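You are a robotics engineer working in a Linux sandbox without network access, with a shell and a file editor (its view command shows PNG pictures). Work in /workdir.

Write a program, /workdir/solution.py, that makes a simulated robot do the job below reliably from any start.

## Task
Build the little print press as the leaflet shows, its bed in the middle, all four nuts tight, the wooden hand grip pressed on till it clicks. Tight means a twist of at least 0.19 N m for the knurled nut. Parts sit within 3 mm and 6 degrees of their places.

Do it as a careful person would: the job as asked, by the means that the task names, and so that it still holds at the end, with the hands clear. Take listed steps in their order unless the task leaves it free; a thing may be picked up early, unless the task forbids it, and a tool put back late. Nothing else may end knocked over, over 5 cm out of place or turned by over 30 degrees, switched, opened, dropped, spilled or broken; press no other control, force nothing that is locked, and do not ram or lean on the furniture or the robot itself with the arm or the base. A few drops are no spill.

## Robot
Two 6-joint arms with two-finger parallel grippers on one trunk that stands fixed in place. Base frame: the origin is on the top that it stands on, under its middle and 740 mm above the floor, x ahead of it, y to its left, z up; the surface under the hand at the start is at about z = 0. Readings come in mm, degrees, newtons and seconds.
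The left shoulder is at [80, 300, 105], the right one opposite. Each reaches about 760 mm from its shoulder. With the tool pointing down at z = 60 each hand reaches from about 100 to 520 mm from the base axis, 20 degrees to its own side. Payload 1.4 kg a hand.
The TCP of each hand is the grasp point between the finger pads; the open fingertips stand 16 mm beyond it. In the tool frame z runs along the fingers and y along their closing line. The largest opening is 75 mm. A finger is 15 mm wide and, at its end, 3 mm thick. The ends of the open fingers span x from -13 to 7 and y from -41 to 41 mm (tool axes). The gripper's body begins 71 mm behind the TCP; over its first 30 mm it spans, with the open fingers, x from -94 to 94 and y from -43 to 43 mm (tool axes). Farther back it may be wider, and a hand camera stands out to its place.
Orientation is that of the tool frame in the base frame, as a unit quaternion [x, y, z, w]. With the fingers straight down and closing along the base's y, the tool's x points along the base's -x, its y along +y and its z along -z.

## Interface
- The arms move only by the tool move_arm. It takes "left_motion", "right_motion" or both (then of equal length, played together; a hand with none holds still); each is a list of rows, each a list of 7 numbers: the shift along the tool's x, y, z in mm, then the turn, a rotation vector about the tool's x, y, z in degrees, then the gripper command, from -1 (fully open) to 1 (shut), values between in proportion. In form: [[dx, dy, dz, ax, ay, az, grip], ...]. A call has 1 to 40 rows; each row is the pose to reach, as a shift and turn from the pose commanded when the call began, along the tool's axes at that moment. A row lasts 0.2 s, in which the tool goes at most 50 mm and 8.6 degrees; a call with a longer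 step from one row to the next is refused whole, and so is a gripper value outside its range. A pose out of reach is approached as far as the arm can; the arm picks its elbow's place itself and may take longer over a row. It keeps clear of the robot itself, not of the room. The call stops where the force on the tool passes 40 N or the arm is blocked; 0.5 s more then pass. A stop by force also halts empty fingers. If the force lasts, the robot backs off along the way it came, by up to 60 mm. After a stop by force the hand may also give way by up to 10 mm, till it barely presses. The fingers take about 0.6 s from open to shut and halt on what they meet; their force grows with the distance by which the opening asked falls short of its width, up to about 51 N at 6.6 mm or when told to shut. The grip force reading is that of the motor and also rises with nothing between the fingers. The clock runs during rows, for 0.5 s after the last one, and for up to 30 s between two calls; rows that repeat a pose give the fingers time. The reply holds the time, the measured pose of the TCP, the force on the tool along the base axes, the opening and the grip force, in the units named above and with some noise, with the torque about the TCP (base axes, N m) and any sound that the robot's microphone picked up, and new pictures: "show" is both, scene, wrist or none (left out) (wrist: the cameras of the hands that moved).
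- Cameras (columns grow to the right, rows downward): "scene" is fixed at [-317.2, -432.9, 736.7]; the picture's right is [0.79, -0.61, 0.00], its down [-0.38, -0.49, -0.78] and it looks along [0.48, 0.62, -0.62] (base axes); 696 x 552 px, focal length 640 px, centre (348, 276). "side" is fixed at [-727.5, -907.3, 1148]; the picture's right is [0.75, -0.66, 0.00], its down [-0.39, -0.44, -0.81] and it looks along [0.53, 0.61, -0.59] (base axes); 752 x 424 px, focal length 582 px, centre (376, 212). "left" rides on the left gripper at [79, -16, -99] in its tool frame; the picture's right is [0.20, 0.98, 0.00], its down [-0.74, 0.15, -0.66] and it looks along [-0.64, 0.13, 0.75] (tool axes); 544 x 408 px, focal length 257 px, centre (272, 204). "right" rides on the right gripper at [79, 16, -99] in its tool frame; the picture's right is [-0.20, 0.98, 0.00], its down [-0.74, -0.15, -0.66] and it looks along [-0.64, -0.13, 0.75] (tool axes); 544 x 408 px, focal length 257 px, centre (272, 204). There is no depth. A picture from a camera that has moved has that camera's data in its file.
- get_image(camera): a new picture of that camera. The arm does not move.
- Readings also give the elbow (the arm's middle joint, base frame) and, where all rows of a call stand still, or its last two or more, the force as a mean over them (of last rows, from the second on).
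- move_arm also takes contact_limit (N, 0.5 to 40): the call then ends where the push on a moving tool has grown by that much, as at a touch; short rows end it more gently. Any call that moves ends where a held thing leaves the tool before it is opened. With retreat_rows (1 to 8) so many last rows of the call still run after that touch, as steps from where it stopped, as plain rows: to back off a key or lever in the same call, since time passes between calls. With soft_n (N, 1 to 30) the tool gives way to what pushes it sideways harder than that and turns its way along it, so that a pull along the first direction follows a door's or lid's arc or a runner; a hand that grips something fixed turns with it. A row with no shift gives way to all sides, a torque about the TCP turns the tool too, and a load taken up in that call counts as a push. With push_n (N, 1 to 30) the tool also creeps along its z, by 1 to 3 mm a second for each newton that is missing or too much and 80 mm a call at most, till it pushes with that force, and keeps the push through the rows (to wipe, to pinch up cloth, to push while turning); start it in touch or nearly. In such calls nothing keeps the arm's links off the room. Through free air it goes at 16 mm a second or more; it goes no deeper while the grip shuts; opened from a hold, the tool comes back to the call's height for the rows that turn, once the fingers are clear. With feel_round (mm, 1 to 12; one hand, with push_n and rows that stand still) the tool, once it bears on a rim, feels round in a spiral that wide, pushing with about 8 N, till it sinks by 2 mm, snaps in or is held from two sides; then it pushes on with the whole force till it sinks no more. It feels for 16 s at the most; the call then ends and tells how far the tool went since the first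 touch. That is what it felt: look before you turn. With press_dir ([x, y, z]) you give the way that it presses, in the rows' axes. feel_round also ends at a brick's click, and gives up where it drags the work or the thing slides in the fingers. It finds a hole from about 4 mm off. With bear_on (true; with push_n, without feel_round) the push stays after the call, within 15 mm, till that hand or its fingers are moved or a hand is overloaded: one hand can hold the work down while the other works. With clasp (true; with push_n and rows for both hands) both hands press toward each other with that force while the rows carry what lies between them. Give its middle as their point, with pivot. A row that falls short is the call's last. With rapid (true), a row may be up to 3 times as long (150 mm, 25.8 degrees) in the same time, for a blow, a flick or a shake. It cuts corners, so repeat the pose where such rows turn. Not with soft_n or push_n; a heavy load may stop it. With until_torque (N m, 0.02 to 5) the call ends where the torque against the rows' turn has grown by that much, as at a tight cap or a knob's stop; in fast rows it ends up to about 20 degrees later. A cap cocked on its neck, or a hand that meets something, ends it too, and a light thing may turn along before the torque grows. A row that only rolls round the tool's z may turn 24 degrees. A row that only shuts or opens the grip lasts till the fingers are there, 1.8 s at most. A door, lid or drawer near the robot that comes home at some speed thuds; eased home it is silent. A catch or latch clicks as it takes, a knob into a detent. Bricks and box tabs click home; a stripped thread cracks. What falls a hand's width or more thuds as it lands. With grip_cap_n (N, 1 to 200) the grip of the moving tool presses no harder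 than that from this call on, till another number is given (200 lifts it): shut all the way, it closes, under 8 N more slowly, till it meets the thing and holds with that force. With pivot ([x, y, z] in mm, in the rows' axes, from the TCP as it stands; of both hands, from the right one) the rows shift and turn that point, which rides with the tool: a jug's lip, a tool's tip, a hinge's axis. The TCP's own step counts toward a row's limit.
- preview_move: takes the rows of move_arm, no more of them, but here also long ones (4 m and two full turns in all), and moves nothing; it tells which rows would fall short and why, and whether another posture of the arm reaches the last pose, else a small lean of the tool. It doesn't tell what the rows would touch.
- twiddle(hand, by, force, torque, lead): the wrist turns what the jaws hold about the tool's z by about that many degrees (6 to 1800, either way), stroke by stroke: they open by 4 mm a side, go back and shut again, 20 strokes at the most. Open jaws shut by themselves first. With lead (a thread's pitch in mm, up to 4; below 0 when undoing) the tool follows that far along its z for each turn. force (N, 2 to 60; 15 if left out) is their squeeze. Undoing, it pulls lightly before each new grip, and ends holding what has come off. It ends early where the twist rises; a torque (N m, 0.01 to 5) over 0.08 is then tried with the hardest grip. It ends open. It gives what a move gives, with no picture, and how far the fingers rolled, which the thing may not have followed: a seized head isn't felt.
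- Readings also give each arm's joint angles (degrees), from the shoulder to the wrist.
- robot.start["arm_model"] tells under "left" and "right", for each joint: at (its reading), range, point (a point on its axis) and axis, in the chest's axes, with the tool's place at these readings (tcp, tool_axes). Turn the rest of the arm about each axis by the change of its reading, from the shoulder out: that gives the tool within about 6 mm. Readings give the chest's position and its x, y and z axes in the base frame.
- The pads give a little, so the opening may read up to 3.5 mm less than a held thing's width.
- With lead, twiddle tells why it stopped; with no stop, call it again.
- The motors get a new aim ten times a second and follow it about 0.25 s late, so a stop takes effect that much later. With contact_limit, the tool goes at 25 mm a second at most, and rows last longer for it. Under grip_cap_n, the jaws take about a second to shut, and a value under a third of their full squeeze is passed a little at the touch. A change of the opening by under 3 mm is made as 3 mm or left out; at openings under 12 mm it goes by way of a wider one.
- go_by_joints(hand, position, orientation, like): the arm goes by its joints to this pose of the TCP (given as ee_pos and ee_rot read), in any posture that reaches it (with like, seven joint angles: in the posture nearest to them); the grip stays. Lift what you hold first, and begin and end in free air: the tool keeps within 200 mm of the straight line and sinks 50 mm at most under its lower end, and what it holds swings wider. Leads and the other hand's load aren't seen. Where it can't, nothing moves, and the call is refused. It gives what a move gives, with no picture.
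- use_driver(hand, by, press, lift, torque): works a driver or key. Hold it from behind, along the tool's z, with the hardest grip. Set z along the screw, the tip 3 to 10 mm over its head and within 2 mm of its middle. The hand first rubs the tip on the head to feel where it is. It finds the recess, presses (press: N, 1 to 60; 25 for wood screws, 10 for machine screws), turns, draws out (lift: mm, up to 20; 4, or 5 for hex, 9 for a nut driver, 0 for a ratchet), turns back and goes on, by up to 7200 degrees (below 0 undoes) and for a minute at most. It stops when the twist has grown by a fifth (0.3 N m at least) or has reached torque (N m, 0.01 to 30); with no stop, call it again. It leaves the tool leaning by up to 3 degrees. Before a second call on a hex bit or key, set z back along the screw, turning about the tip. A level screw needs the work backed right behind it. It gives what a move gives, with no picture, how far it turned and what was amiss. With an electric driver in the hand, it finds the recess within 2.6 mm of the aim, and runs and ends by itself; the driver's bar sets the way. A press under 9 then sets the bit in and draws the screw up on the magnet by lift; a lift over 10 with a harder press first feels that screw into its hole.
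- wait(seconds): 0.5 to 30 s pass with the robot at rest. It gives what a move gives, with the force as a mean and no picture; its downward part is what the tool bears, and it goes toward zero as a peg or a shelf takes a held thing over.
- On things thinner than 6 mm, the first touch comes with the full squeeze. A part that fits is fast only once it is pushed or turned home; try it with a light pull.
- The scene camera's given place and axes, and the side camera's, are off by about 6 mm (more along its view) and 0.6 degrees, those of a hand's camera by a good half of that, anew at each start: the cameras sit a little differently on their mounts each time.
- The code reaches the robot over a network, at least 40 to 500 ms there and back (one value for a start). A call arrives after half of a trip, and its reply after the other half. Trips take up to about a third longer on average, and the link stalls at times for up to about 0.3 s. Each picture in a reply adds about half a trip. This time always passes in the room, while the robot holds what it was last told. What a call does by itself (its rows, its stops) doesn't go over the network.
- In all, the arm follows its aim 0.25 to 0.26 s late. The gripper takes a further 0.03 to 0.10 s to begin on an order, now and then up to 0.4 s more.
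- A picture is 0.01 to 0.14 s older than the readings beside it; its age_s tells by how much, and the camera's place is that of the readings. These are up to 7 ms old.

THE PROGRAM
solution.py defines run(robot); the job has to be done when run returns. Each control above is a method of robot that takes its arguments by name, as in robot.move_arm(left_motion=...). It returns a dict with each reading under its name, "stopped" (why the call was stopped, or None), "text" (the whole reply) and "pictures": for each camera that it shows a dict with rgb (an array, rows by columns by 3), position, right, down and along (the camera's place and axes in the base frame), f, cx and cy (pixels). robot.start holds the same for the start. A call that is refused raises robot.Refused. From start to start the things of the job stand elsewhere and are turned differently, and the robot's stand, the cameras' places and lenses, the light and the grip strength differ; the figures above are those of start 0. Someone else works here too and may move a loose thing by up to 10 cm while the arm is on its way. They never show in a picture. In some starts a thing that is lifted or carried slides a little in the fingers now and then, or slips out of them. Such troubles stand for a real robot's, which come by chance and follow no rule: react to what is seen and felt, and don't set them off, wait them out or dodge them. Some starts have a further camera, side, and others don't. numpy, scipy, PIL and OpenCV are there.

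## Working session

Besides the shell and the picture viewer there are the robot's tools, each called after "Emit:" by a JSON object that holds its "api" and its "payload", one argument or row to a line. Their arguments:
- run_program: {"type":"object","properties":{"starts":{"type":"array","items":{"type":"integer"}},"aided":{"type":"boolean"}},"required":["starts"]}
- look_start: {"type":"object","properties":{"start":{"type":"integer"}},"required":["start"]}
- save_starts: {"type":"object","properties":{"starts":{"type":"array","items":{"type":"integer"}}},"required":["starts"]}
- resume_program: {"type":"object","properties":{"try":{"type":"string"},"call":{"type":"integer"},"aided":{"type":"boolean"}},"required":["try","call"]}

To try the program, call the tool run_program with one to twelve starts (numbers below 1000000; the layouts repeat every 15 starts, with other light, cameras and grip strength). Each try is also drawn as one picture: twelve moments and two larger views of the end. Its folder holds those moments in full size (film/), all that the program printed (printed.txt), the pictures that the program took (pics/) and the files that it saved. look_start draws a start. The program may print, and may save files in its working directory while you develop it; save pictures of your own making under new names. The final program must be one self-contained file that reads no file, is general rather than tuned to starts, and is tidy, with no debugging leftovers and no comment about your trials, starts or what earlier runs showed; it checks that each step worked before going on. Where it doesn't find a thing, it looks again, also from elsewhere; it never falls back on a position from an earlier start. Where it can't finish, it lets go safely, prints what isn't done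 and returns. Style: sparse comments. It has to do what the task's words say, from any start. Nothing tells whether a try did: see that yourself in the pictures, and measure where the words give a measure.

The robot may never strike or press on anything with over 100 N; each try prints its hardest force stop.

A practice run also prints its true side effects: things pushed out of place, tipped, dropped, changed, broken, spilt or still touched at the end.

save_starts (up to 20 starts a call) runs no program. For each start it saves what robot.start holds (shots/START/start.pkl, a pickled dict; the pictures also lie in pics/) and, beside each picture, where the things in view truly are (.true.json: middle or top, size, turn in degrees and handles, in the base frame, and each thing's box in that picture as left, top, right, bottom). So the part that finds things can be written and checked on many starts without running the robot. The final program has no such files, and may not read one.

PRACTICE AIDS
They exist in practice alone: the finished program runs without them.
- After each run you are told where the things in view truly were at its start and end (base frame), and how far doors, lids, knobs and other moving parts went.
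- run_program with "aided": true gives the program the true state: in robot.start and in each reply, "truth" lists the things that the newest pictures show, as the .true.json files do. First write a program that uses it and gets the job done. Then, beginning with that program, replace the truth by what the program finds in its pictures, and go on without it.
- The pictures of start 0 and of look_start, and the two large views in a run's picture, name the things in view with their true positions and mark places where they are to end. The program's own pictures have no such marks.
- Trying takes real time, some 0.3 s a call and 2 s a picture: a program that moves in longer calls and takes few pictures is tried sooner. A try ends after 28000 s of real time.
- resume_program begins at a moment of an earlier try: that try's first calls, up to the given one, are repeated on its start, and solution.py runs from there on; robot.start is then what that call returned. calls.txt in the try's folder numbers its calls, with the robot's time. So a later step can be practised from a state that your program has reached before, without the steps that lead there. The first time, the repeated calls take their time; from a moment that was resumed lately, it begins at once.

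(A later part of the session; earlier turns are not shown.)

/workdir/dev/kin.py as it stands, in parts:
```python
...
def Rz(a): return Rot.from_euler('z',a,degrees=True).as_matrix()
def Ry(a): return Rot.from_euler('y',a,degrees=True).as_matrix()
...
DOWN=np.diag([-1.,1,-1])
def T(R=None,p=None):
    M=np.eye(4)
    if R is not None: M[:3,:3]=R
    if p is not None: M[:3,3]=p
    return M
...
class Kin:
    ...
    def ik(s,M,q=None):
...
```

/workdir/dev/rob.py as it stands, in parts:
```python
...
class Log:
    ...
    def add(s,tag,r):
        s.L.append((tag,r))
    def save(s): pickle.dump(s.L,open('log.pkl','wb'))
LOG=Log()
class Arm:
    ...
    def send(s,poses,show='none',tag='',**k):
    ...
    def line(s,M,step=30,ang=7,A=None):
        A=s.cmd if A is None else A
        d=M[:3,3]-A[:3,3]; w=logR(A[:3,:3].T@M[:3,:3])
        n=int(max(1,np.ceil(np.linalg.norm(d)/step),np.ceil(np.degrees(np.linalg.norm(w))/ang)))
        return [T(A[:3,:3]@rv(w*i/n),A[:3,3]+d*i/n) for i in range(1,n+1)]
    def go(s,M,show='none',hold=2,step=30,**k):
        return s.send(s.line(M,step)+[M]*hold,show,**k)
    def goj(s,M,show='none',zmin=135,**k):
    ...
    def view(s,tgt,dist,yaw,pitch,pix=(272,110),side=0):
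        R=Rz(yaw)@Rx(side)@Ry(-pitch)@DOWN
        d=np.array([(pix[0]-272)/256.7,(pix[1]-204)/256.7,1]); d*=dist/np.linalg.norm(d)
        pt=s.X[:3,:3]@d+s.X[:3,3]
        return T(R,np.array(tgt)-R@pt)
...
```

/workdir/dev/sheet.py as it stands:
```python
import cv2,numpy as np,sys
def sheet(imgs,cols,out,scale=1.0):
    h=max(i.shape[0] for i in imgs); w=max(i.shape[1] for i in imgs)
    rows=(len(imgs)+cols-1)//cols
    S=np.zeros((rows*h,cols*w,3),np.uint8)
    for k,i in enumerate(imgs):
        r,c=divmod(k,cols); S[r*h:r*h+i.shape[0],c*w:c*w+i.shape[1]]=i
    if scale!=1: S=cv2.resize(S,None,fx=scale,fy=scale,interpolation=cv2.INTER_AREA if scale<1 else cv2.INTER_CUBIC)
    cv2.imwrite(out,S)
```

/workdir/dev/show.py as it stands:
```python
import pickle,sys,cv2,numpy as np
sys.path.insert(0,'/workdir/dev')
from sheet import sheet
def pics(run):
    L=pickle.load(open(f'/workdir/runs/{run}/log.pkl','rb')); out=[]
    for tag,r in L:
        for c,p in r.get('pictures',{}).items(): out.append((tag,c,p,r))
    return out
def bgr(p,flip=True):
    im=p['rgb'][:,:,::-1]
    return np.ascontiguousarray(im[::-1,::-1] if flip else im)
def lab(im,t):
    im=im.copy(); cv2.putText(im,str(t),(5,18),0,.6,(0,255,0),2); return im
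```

View /workdir/v/a.png

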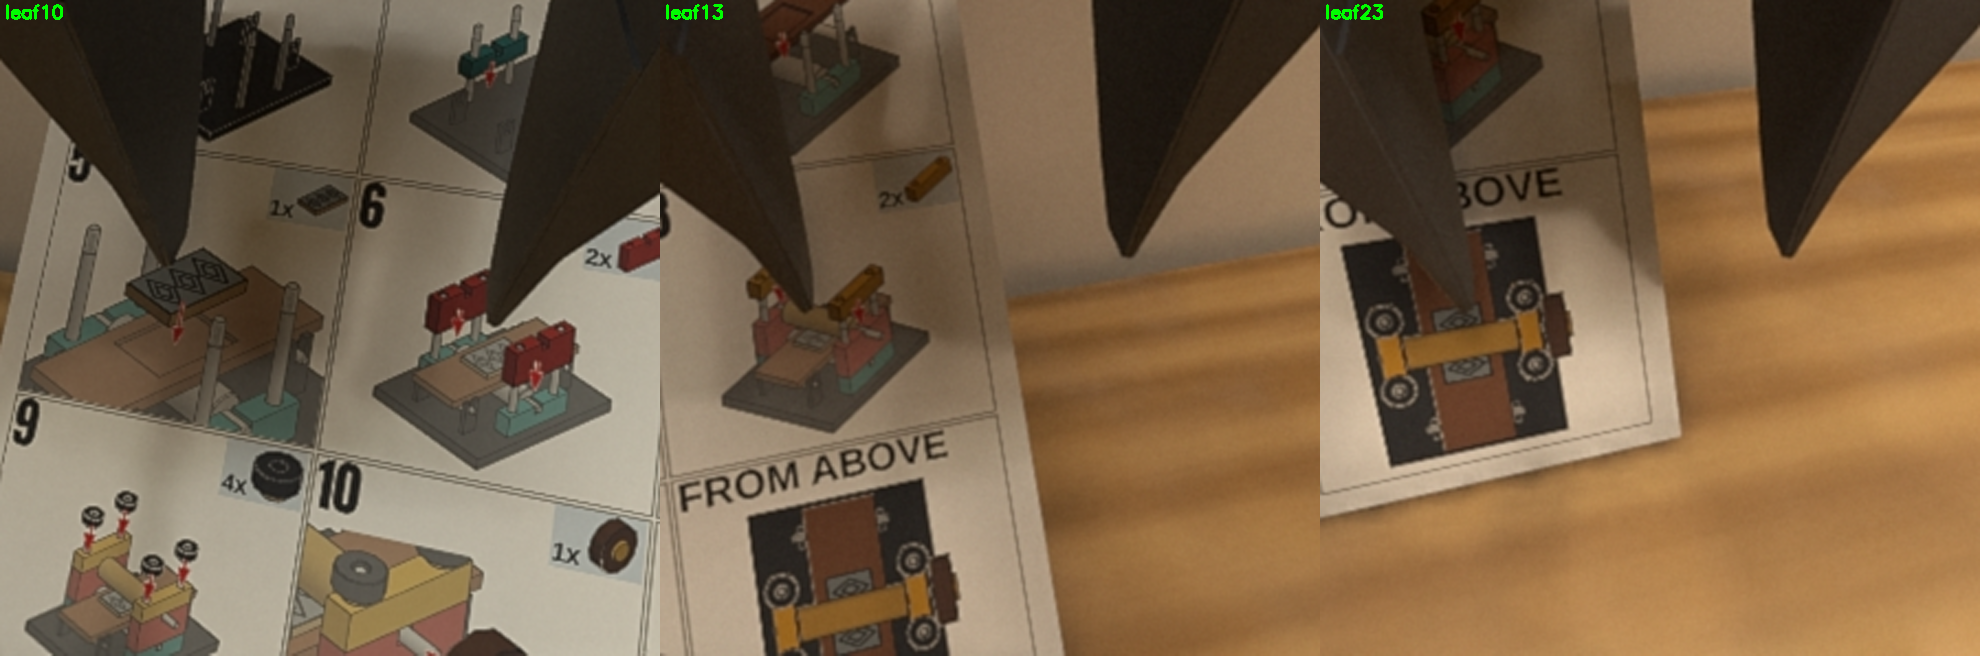

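View /workdir/v/b.png

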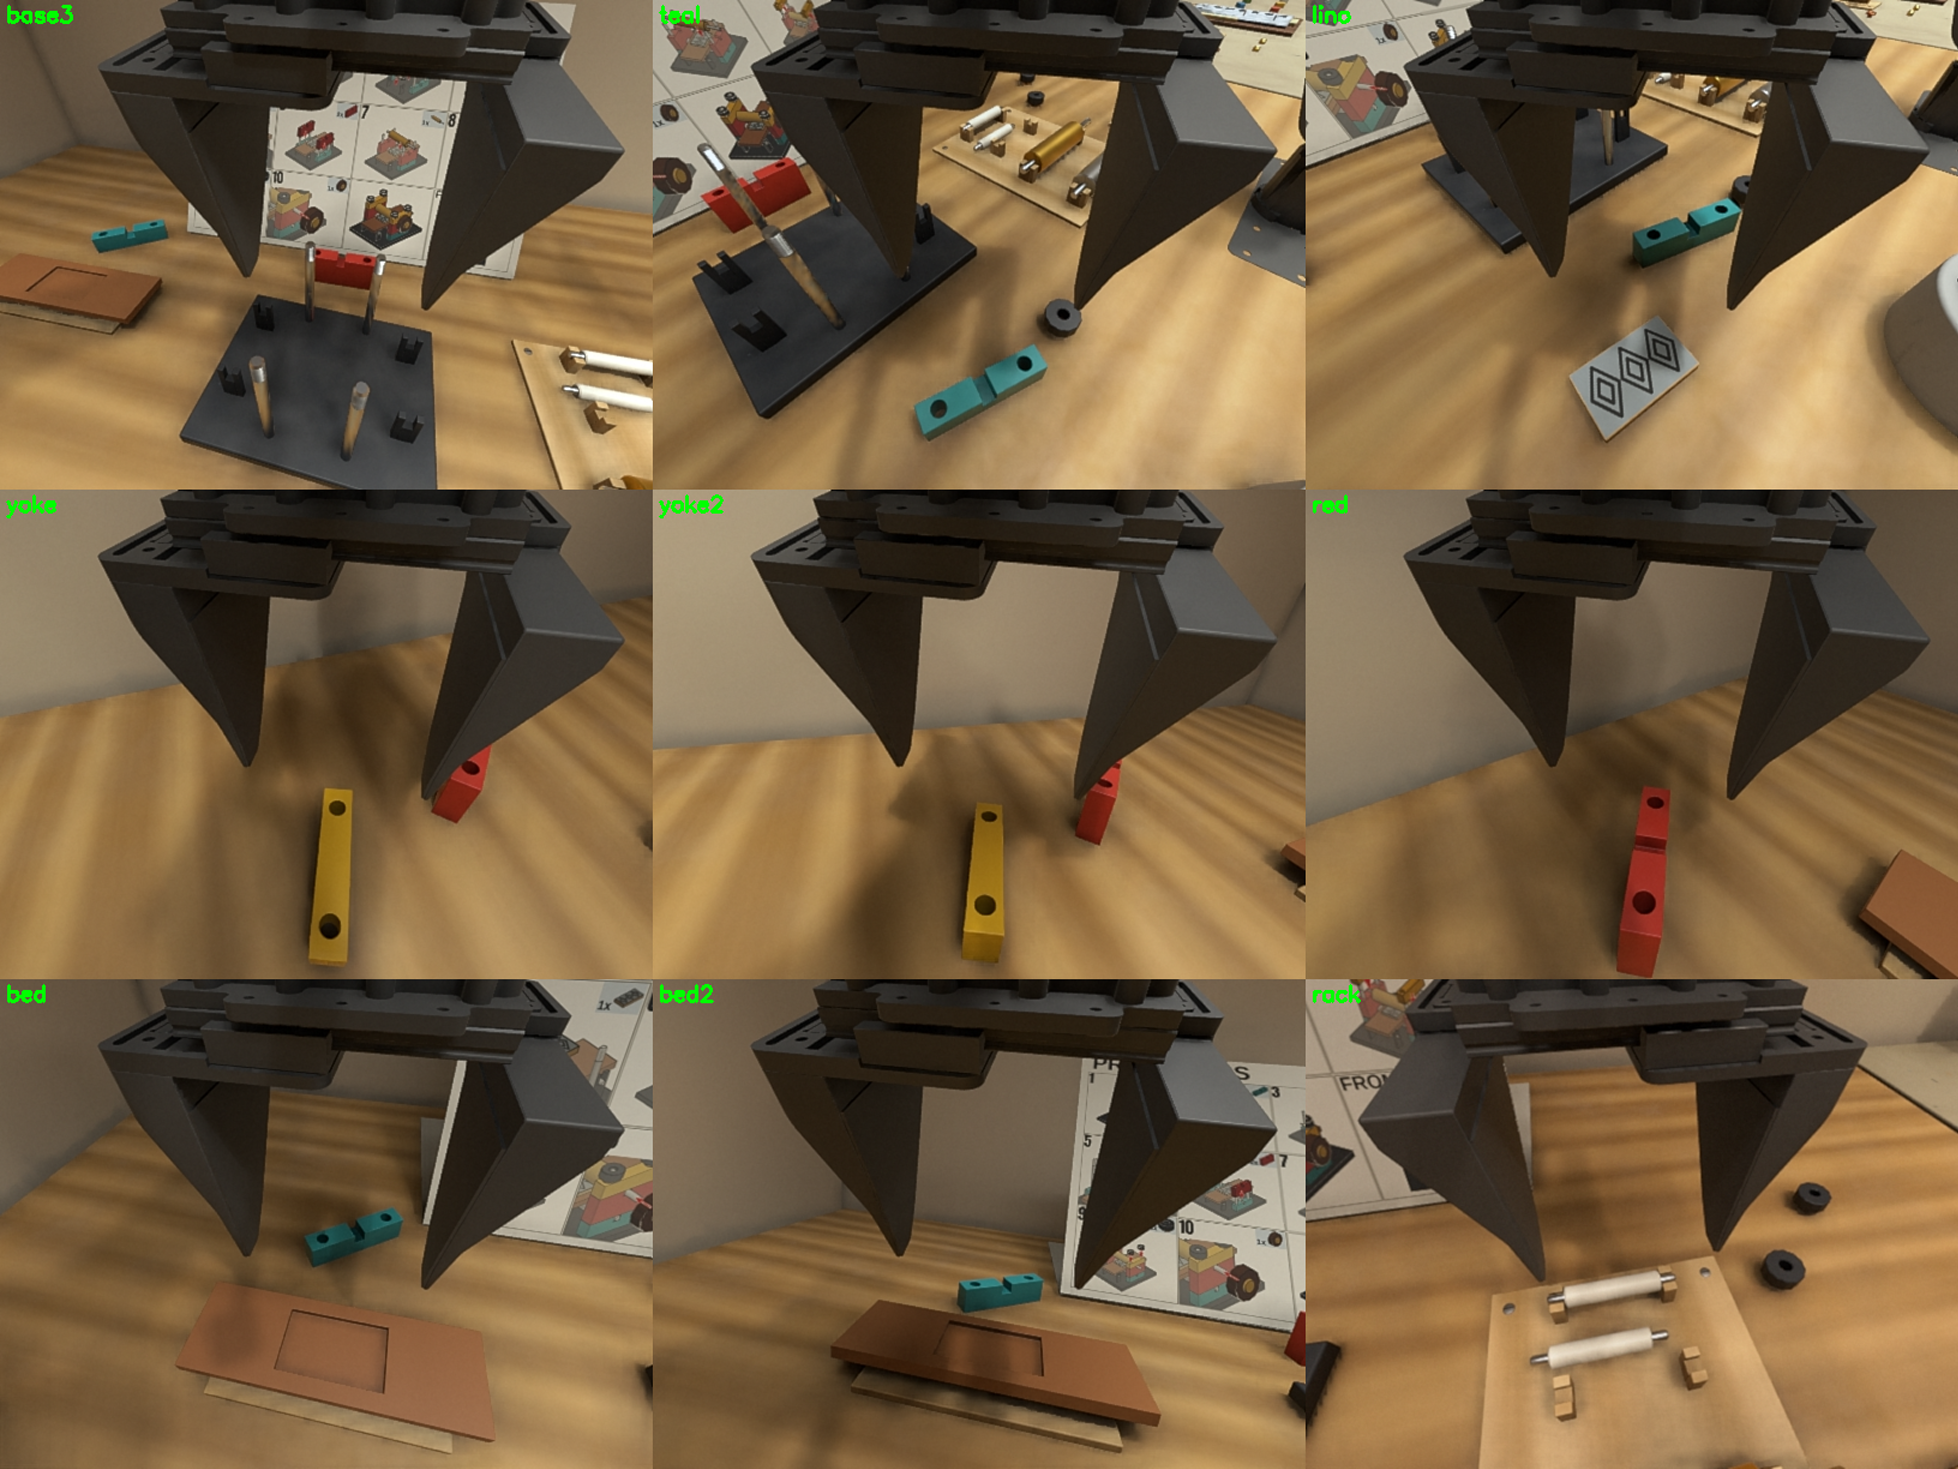

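View /workdir/v/c.png

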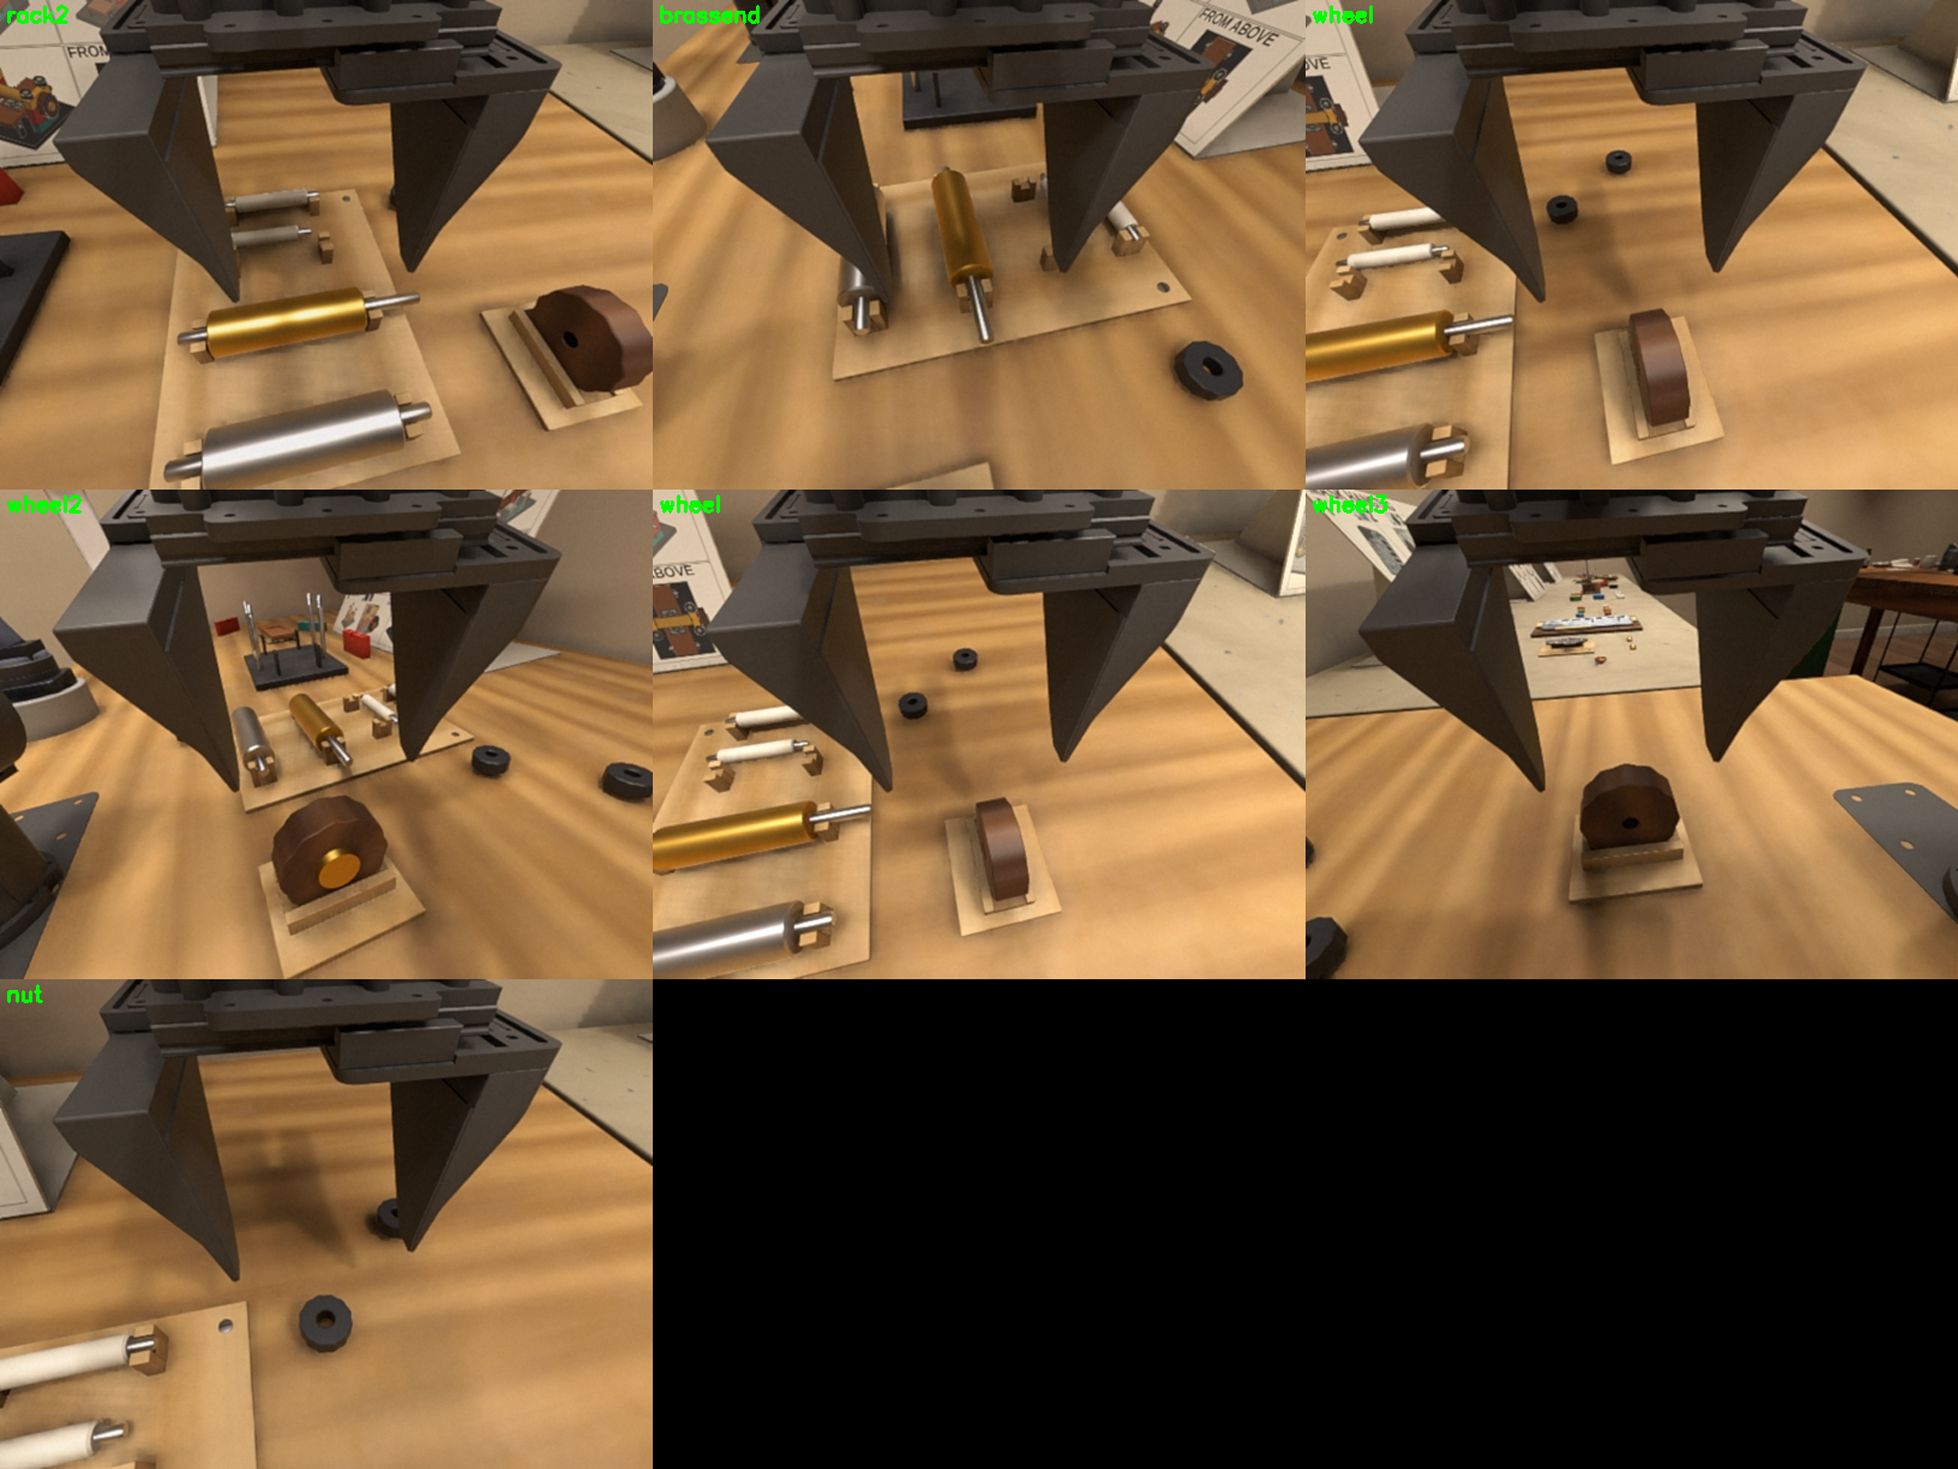

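```bash
cd /workdir; cat > solution.py <<'E'
import sys; sys.path.insert(0,'/workdir/dev')
from rob import *
def run(robot):
    L=Arm(robot,'left'); R=Arm(robot,'right')
    def look(A,tag,M,show='wrist'):
        q,m=A.K.ik(M)
        if m<1: print(tag,'unreachable',q); return
        A.goj(M,show=show,tag=tag,zmin=0)
    B=np.array([339,238,0.])
    L.go(T(Ry(-10)@DOWN,[360,280,165]))
    for yaw,pitch,off in ((0,5,(0,0)),(0,15,(-60,0)),(0,25,(-120,0)),(45,5,(-20,-20)),(90,5,(0,-20)),(90,20,(0,-70)),(45,10,(-60,-60)),(-45,5,(-20,20)),(-90,5,(0,20)),(-90,20,(0,80)),(-115,5,(0,40))):
        look(L,'base',T(Rz(yaw)@Ry(-pitch)@DOWN,B+[off[0],off[1],150]))
    look(L,'x',T(DOWN,[300,150,150]),'none')
    for g in (-1,-0.5,0,0.5,1):
        L.g=g; L.send([L.cmd]*6,show='wrist',tag='gap')
    L.g=-1; L.send([L.cmd]*4)
    look(R,'x',R.view([320,150,200],280,55,68,pix=(272,110)),'none')
    for yaw in (55,10,-35,-80,-125):
        look(L,'x',T(Rz(yaw)@DOWN,[300,150,150]),'none')
        LOG.add('grip',robot.get_image(camera='right'))
    look(L,'x',T(Rz(55)@Ry(50)@Rz(-180)@DOWN,[300,150,200]),'none')
    LOG.add('grip',robot.get_image(camera='right'))
    look(L,'x',T(DOWN,[300,150,150]),'none')
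    for ax in range(3):
        for d in (1,1,1,1,1,1,-1,-1,-1,-1,-1,-1):
            p=np.zeros(3); p[ax]=d
            M=L.cmd.copy(); M[:3,3]+=p
            L.send([M],tag='step')
    LOG.save()
E
```

```text
(no output)
```

Emit:
{"api": "run_program", "payload": {
  "starts": [13]
}}

```text
start 13: the program ran to its end; ended at 112 s after 67 calls; force stops 0; side effects: none; picture: runs/005_start13/film.png
truly, at the start (base frame, mm): press base middle [339.0, 238.0, 55.0], turned -178.0 degrees; short bearing block middle [191.0, 533.0, 11.0], turned -95.0 degrees; short bearing block middle [170.0, 465.0, 11.0], turned -129.0 degrees; tall bearing block middle [288.0, 667.0, 19.0], turned 152.0 degrees; tall bearing block middle [251.0, 433.0, 19.0], turned 145.0 degrees; yoke middle [536.0, 490.0, 10.0], turned -136.0 degrees; yoke middle [291.0, 526.0, 10.0], turned 151.0 degrees; plain steel roller middle [225.0, -15.0, 22.0], turned 90.0 degrees; brass drive roller middle [285.0, -25.0, 22.0], turned 90.0 degrees; white guide roller middle [340.0, -15.0, 21.0], turned 90.0 degrees; white guide roller middle [404.0, 5.0, 11.0], turned -100.0 degrees; press bed middle [370.0, 516.0, 17.0], turned -3.0 degrees; lino block middle [155.0, 245.0, 4.0], turned -3.0 degrees; knurled nut middle [522.0, -204.0, 8.0], turned -59.0 degrees; knurled nut middle [315.0, -155.0, 8.0], turned 3.0 degrees; knurled nut middle [385.0, -134.0, 8.0], turned -58.0 degrees
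truly, at the end (base frame, mm): press base middle [339.0, 238.0, 55.0], turned -178.0 degrees; short bearing block middle [191.0, 533.0, 11.0], turned -95.0 degrees; short bearing block middle [170.0, 465.0, 11.0], turned -129.0 degrees; tall bearing block middle [288.0, 667.0, 19.0], turned 152.0 degrees; tall bearing block middle [251.0, 433.0, 19.0], turned 145.0 degrees; yoke middle [536.0, 490.0, 10.0], turned -136.0 degrees; yoke middle [291.0, 526.0, 10.0], turned 151.0 degrees; plain steel roller middle [225.0, -15.0, 22.0], turned 90.0 degrees; brass drive roller middle [285.0, -25.0, 22.0], turned 90.0 degrees; white guide roller middle [340.0, -15.0, 21.0], turned 90.0 degrees; white guide roller middle [404.0, 5.0, 11.0], turned -100.0 degrees; press bed middle [370.0, 516.0, 17.0], turned -3.0 degrees; lino block middle [155.0, 245.0, 4.0], turned -3.0 degrees; knurled nut middle [522.0, -204.0, 8.0], turned -59.0 degrees; knurled nut middle [315.0, -155.0, 8.0], turned 3.0 degrees; knurled nut middle [385.0, -134.0, 8.0], turned -58.0 degrees

step left [299.9 155.1 150.1] err [-0.1  0.1  0.1] [0.11 0.11 0.  ] F [-1.2, -0.2, -0.9] q [27.1 10.5 87.4 82.2 90.  27.1] gap 75.0 97.5
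step left [299.1 154.1 149.8] err [-0.9  0.1 -0.2] [ 0.11  0.11 -0.23] F [0.2, -0.9, 0.2] q [27.3 10.5 87.5 82.2 90.  27.1] gap 75.0 98.3
step left [299.  153.2 150.1] err [-1.   0.2  0.1] [ 0.    0.11 -0.34] F [-1.1, 0.2, 0.2] q [27.4 10.5 87.4 82.2 90.  27.1] gap 75.0 99.2
step left [299.  152.6 149.8] err [-1.   0.6 -0.2] [ 0.    0.   -0.34] F [0.1, -0.2, -0.8] q [27.6 10.5 87.4 82.1 90.  27.2] gap 75.0 100.0
step left [300.1 151.5 149.9] err [ 0.1  0.5 -0.1] [ 0.    0.   -0.34] F [-0.3, 0.3, -0.6] q [27.7 10.8 87.  82.1 90.  27.3] gap 75.0 101.0
step left [300.1 150.6 150. ] err [0.1 0.6 0. ] [ 0.    0.   -0.34] F [-0.8, 0.6, -1.1] q [27.8 10.9 86.9 82.1 90.  27.4] gap 75.0 101.8
step left [300.  150.  150.6] err [ 0.   0.  -0.4] [ 0.   -0.11 -0.34] F [-0.8, 0.7, -0.2] q [27.9 10.9 86.7 82.2 90.  27.5] gap 75.0 102.6
step left [300.3 149.3 152.1] err [ 0.3 -0.7  0.1] [-0.11 -0.23 -0.34] F [-1.5, 1.2, -0.7] q [28.  11.  86.3 82.5 90.  27.6] gap 75.0 103.5
step left [299.5 149.5 152.9] err [-0.5 -0.5 -0.1] [-0.11 -0.11 -0.34] F [0.1, 0.7, -0.5] q [28.  10.9 86.2 82.7 90.  27.7] gap 75.0 104.3
step left [299.9 149.8 154.5] err [-0.1 -0.2  0.5] [-0.11 -0.23 -0.23] F [0.2, 0.2, -2.3] q [27.9 11.  85.8 83.  90.  27.6] gap 75.0 105.1
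step left [300.1 148.8 155.3] err [ 0.1 -1.2  0.3] [-0.11 -0.23 -0.23] F [-0.4, 0.4, -1.0] q [28.1 11.1 85.5 83.2 90.  27.7] gap 75.0 106.0
step left [299.5 149.6 156.5] err [-0.5 -0.4  0.5] [-0.11 -0.11 -0.23] F [0.2, 0.3, 0.3] q [28.  11.  85.3 83.6 90.  27.7] gap 75.0 106.8
step left [298.9 150.1 155.4] err [-1.1  0.1  0.4] [ 0.    0.11 -0.34] F [0.5, -0.3, 1.2] q [28.  11.  85.6 83.5 90.  27.7] gap 75.0 107.6
step left [298.5 150.4 154.5] err [-1.5  0.4  0.5] [ 0.11  0.23 -0.23] F [1.2, -0.4, 1.2] q [27.9 11.  85.8 83.4 90.  27.7] gap 75.0 108.4
step left [298.7 150.4 153.9] err [-1.3  0.4  0.9] [ 0.11  0.23 -0.23] F [0.8, 0.3, 1.5] q [27.9 11.  86.  83.2 90.  27.7] gap 75.0 109.3
step left [298.8 150.4 153.3] err [-1.2  0.4  1.3] [ 0.11  0.23 -0.23] F [1.3, 0.7, 1.2] q [27.9 11.  86.1 83.1 90.  27.7] gap 75.0 110.1
step left [298.9 150.3 152.8] err [-1.1  0.3  1.8] [ 0.11  0.11 -0.23] F [-0.1, -1.5, 1.7] q [27.9 11.  86.2 83.  90.  27.7] gap 75.0 110.9
step left [298.4 150.3 150.7] err [-1.6  0.3  0.7] [ 0.11  0.34 -0.23] F [0.2, -0.9, 0.5] q [27.9 10.9 86.8 82.5 90.  27.7] gap 75.0 111.7
```

```bash
cd /workdir; grep -v '^step' runs/005_start13/printed.txt | cut -c1-120 | grep -E 'unreach|!!'; grep '^step' runs/005_start13/printed.txt | head -20 | cut -c10-75;  python3 -c "
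import sys; sys.path.insert(0,'dev')
from show import *
P=pics('005_start13'); print([t for t,*_ in P])
ims=[lab(bgr(p),i) for i,(t,c,p,r) in enumerate(P) if t=='base']
sheet(ims,4,'v/a.png',0.9)
ims=[lab(bgr(p),i) for i,(t,c,p,r) in enumerate(P) if t=='grip']
sheet(ims,3,'v/b.png',1.2)
"
```

```text
base unreachable [ 27.87  12.64  83.91  93.1  107.6  119.38]
x unreachable [  13.04   14.75   78.06  111.21   44.73 -122.09]
 [300.8 150.7 151. ] err [-0.2  0.7  1. ] [ 0.   -0.11 -0.46] F [-
 [301.1 150.7 150.4] err [-0.9  0.7  0.4] [ 0.    0.   -0.46] F [-
 [302.3 150.  149.7] err [-0.7  0.  -0.3] [ 0.11  0.11 -0.46] F [-
 [302.5 149.9 149.8] err [-1.5 -0.1 -0.2] [ 0.    0.11 -0.46] F [-
 [304.1 150.  150. ] err [-0.9  0.   0. ] [ 0.    0.   -0.34] F [-
 [305.1 149.3 150.1] err [-0.9 -0.7  0.1] [ 0.   -0.11 -0.34] F [-
 [305.2 149.3 150.1] err [ 0.2 -0.7  0.1] [ 0.   -0.11 -0.34] F [-
 [304.7 148.9 150.1] err [ 0.7 -1.1  0.1] [ 0.   -0.11 -0.34] F [0
 [304.5 149.2 150.3] err [ 1.5 -0.8  0.3] [ 0.    0.   -0.34] F [-
 [303.  150.  149.9] err [ 1.   0.  -0.1] [ 0.11  0.11 -0.34] F [1
 [301.5 149.9 149.5] err [ 0.5 -0.1 -0.5] [ 0.11  0.23 -0.46] F [1
 [300.1 150.4 149.2] err [ 0.1  0.4 -0.8] [ 0.11  0.23 -0.46] F [1
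 [299.9 150.7 149.2] err [-0.1 -0.3 -0.8] [ 0.11  0.23 -0.34] F [1
 [299.2 152.  150. ] err [-0.8  0.   0. ] [ 0.11  0.11 -0.23] F [0
 [298.5 153.1 149.5] err [-1.5  0.1 -0.5] [0.11 0.23 0.  ] F [0.9,
 [298.7 154.1 149.4] err [-1.3  0.1 -0.6] [0.11 0.34 0.  ] F [2.2,
 [299.  154.6 149.7] err [-1.  -0.4 -0.3] [0.11 0.23 0.11] F [0.3,
 [299.4 155.5 149.6] err [-0.6 -0.5 -0.4] [0.11 0.23 0.  ] F [1.2,
 [299.9 155.1 150.1] err [-0.1  0.1  0.1] [0.11 0.11 0.  ] F [-1.2
 [299.1 154.1 149.8] err [-0.9  0.1 -0.2] [ 0.11  0.11 -0.23] F [0
['base', 'base', 'base', 'base', 'base', 'base', 'base', 'base', 'base', 'base', 'gap', 'gap', 'gap', 'gap', 'gap', 'grip', 'grip', 'grip', 'grip', 'grip', 'grip']
```

View /workdir/v/a.png

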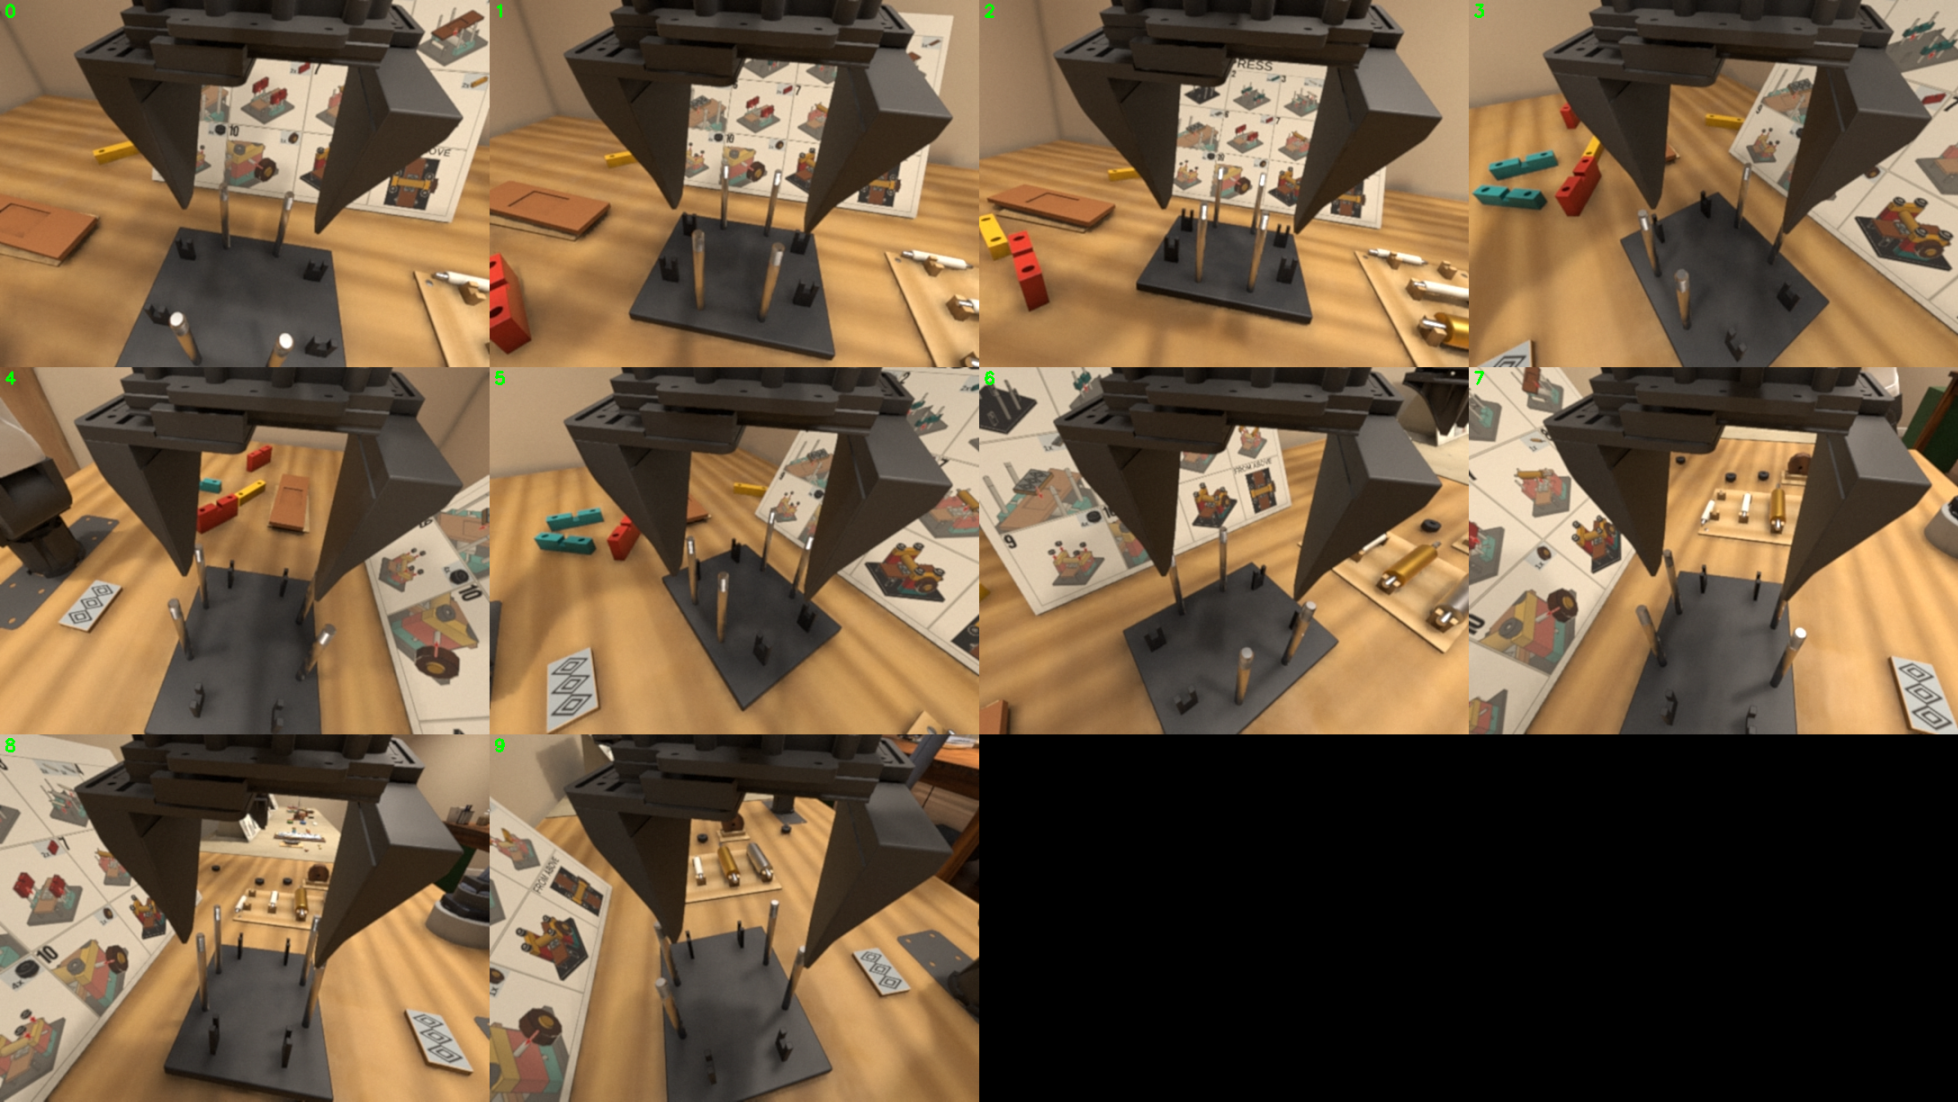

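View /workdir/v/b.png

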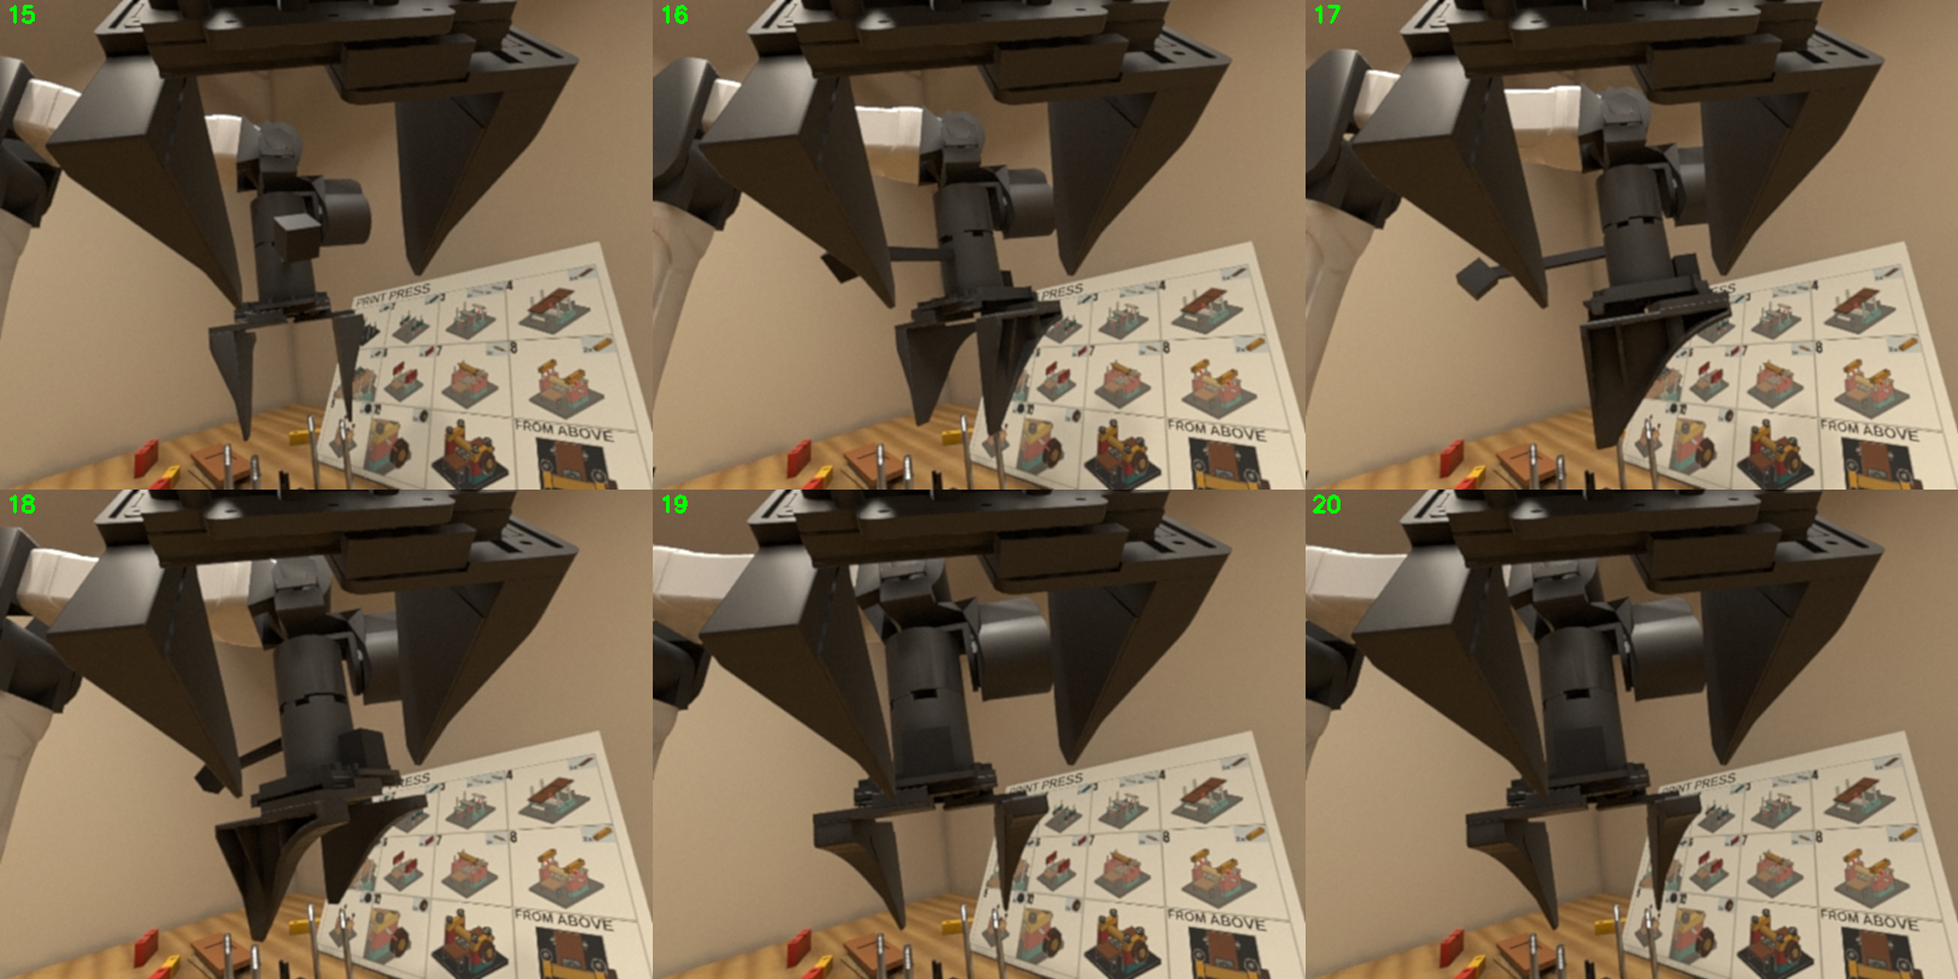

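```bash
cd /workdir; cat >> dev/show.py <<'E'
def zoom(p,box,s,gamma=1.0,grid=20):
    u0,v0,u1,v1=box
    im=p['rgb'][v0:v1,u0:u1,::-1]
    im=(255*(im/255.)**gamma).astype('u1')
    im=cv2.resize(im,None,fx=s,fy=s,interpolation=cv2.INTER_CUBIC)
    if grid:
        for u in range(-(-u0//grid)*grid,u1,grid):
            cv2.line(im,(int((u-u0)*s),0),(int((u-u0)*s),6),(0,255,0),1); cv2.putText(im,str(u),(int((u-u0)*s)-10,18),0,.4,(0,255,0),1)
        for v in range(-(-v0//grid)*grid,v1,grid):
            cv2.line(im,(0,int((v-v0)*s)),(6,int((v-v0)*s)),(0,255,0),1); cv2.putText(im,str(v),(8,int((v-v0)*s)+4),0,.4,(0,255,0),1)
    return im
E
python3 -c "
import sys; sys.path.insert(0,'dev')
from show import *
P=pics('005_start13')
print([P[i][3]['left_finger_gap'] for i in range(10,15)])
sheet([zoom(P[i][2],(0,120,544,408),1.8,0.55,0) for i in (10,12,13,14)],2,'v/a.png')
"
```

```text
[75.0, 56.0, 38.0, 19.0, 0.0]
```

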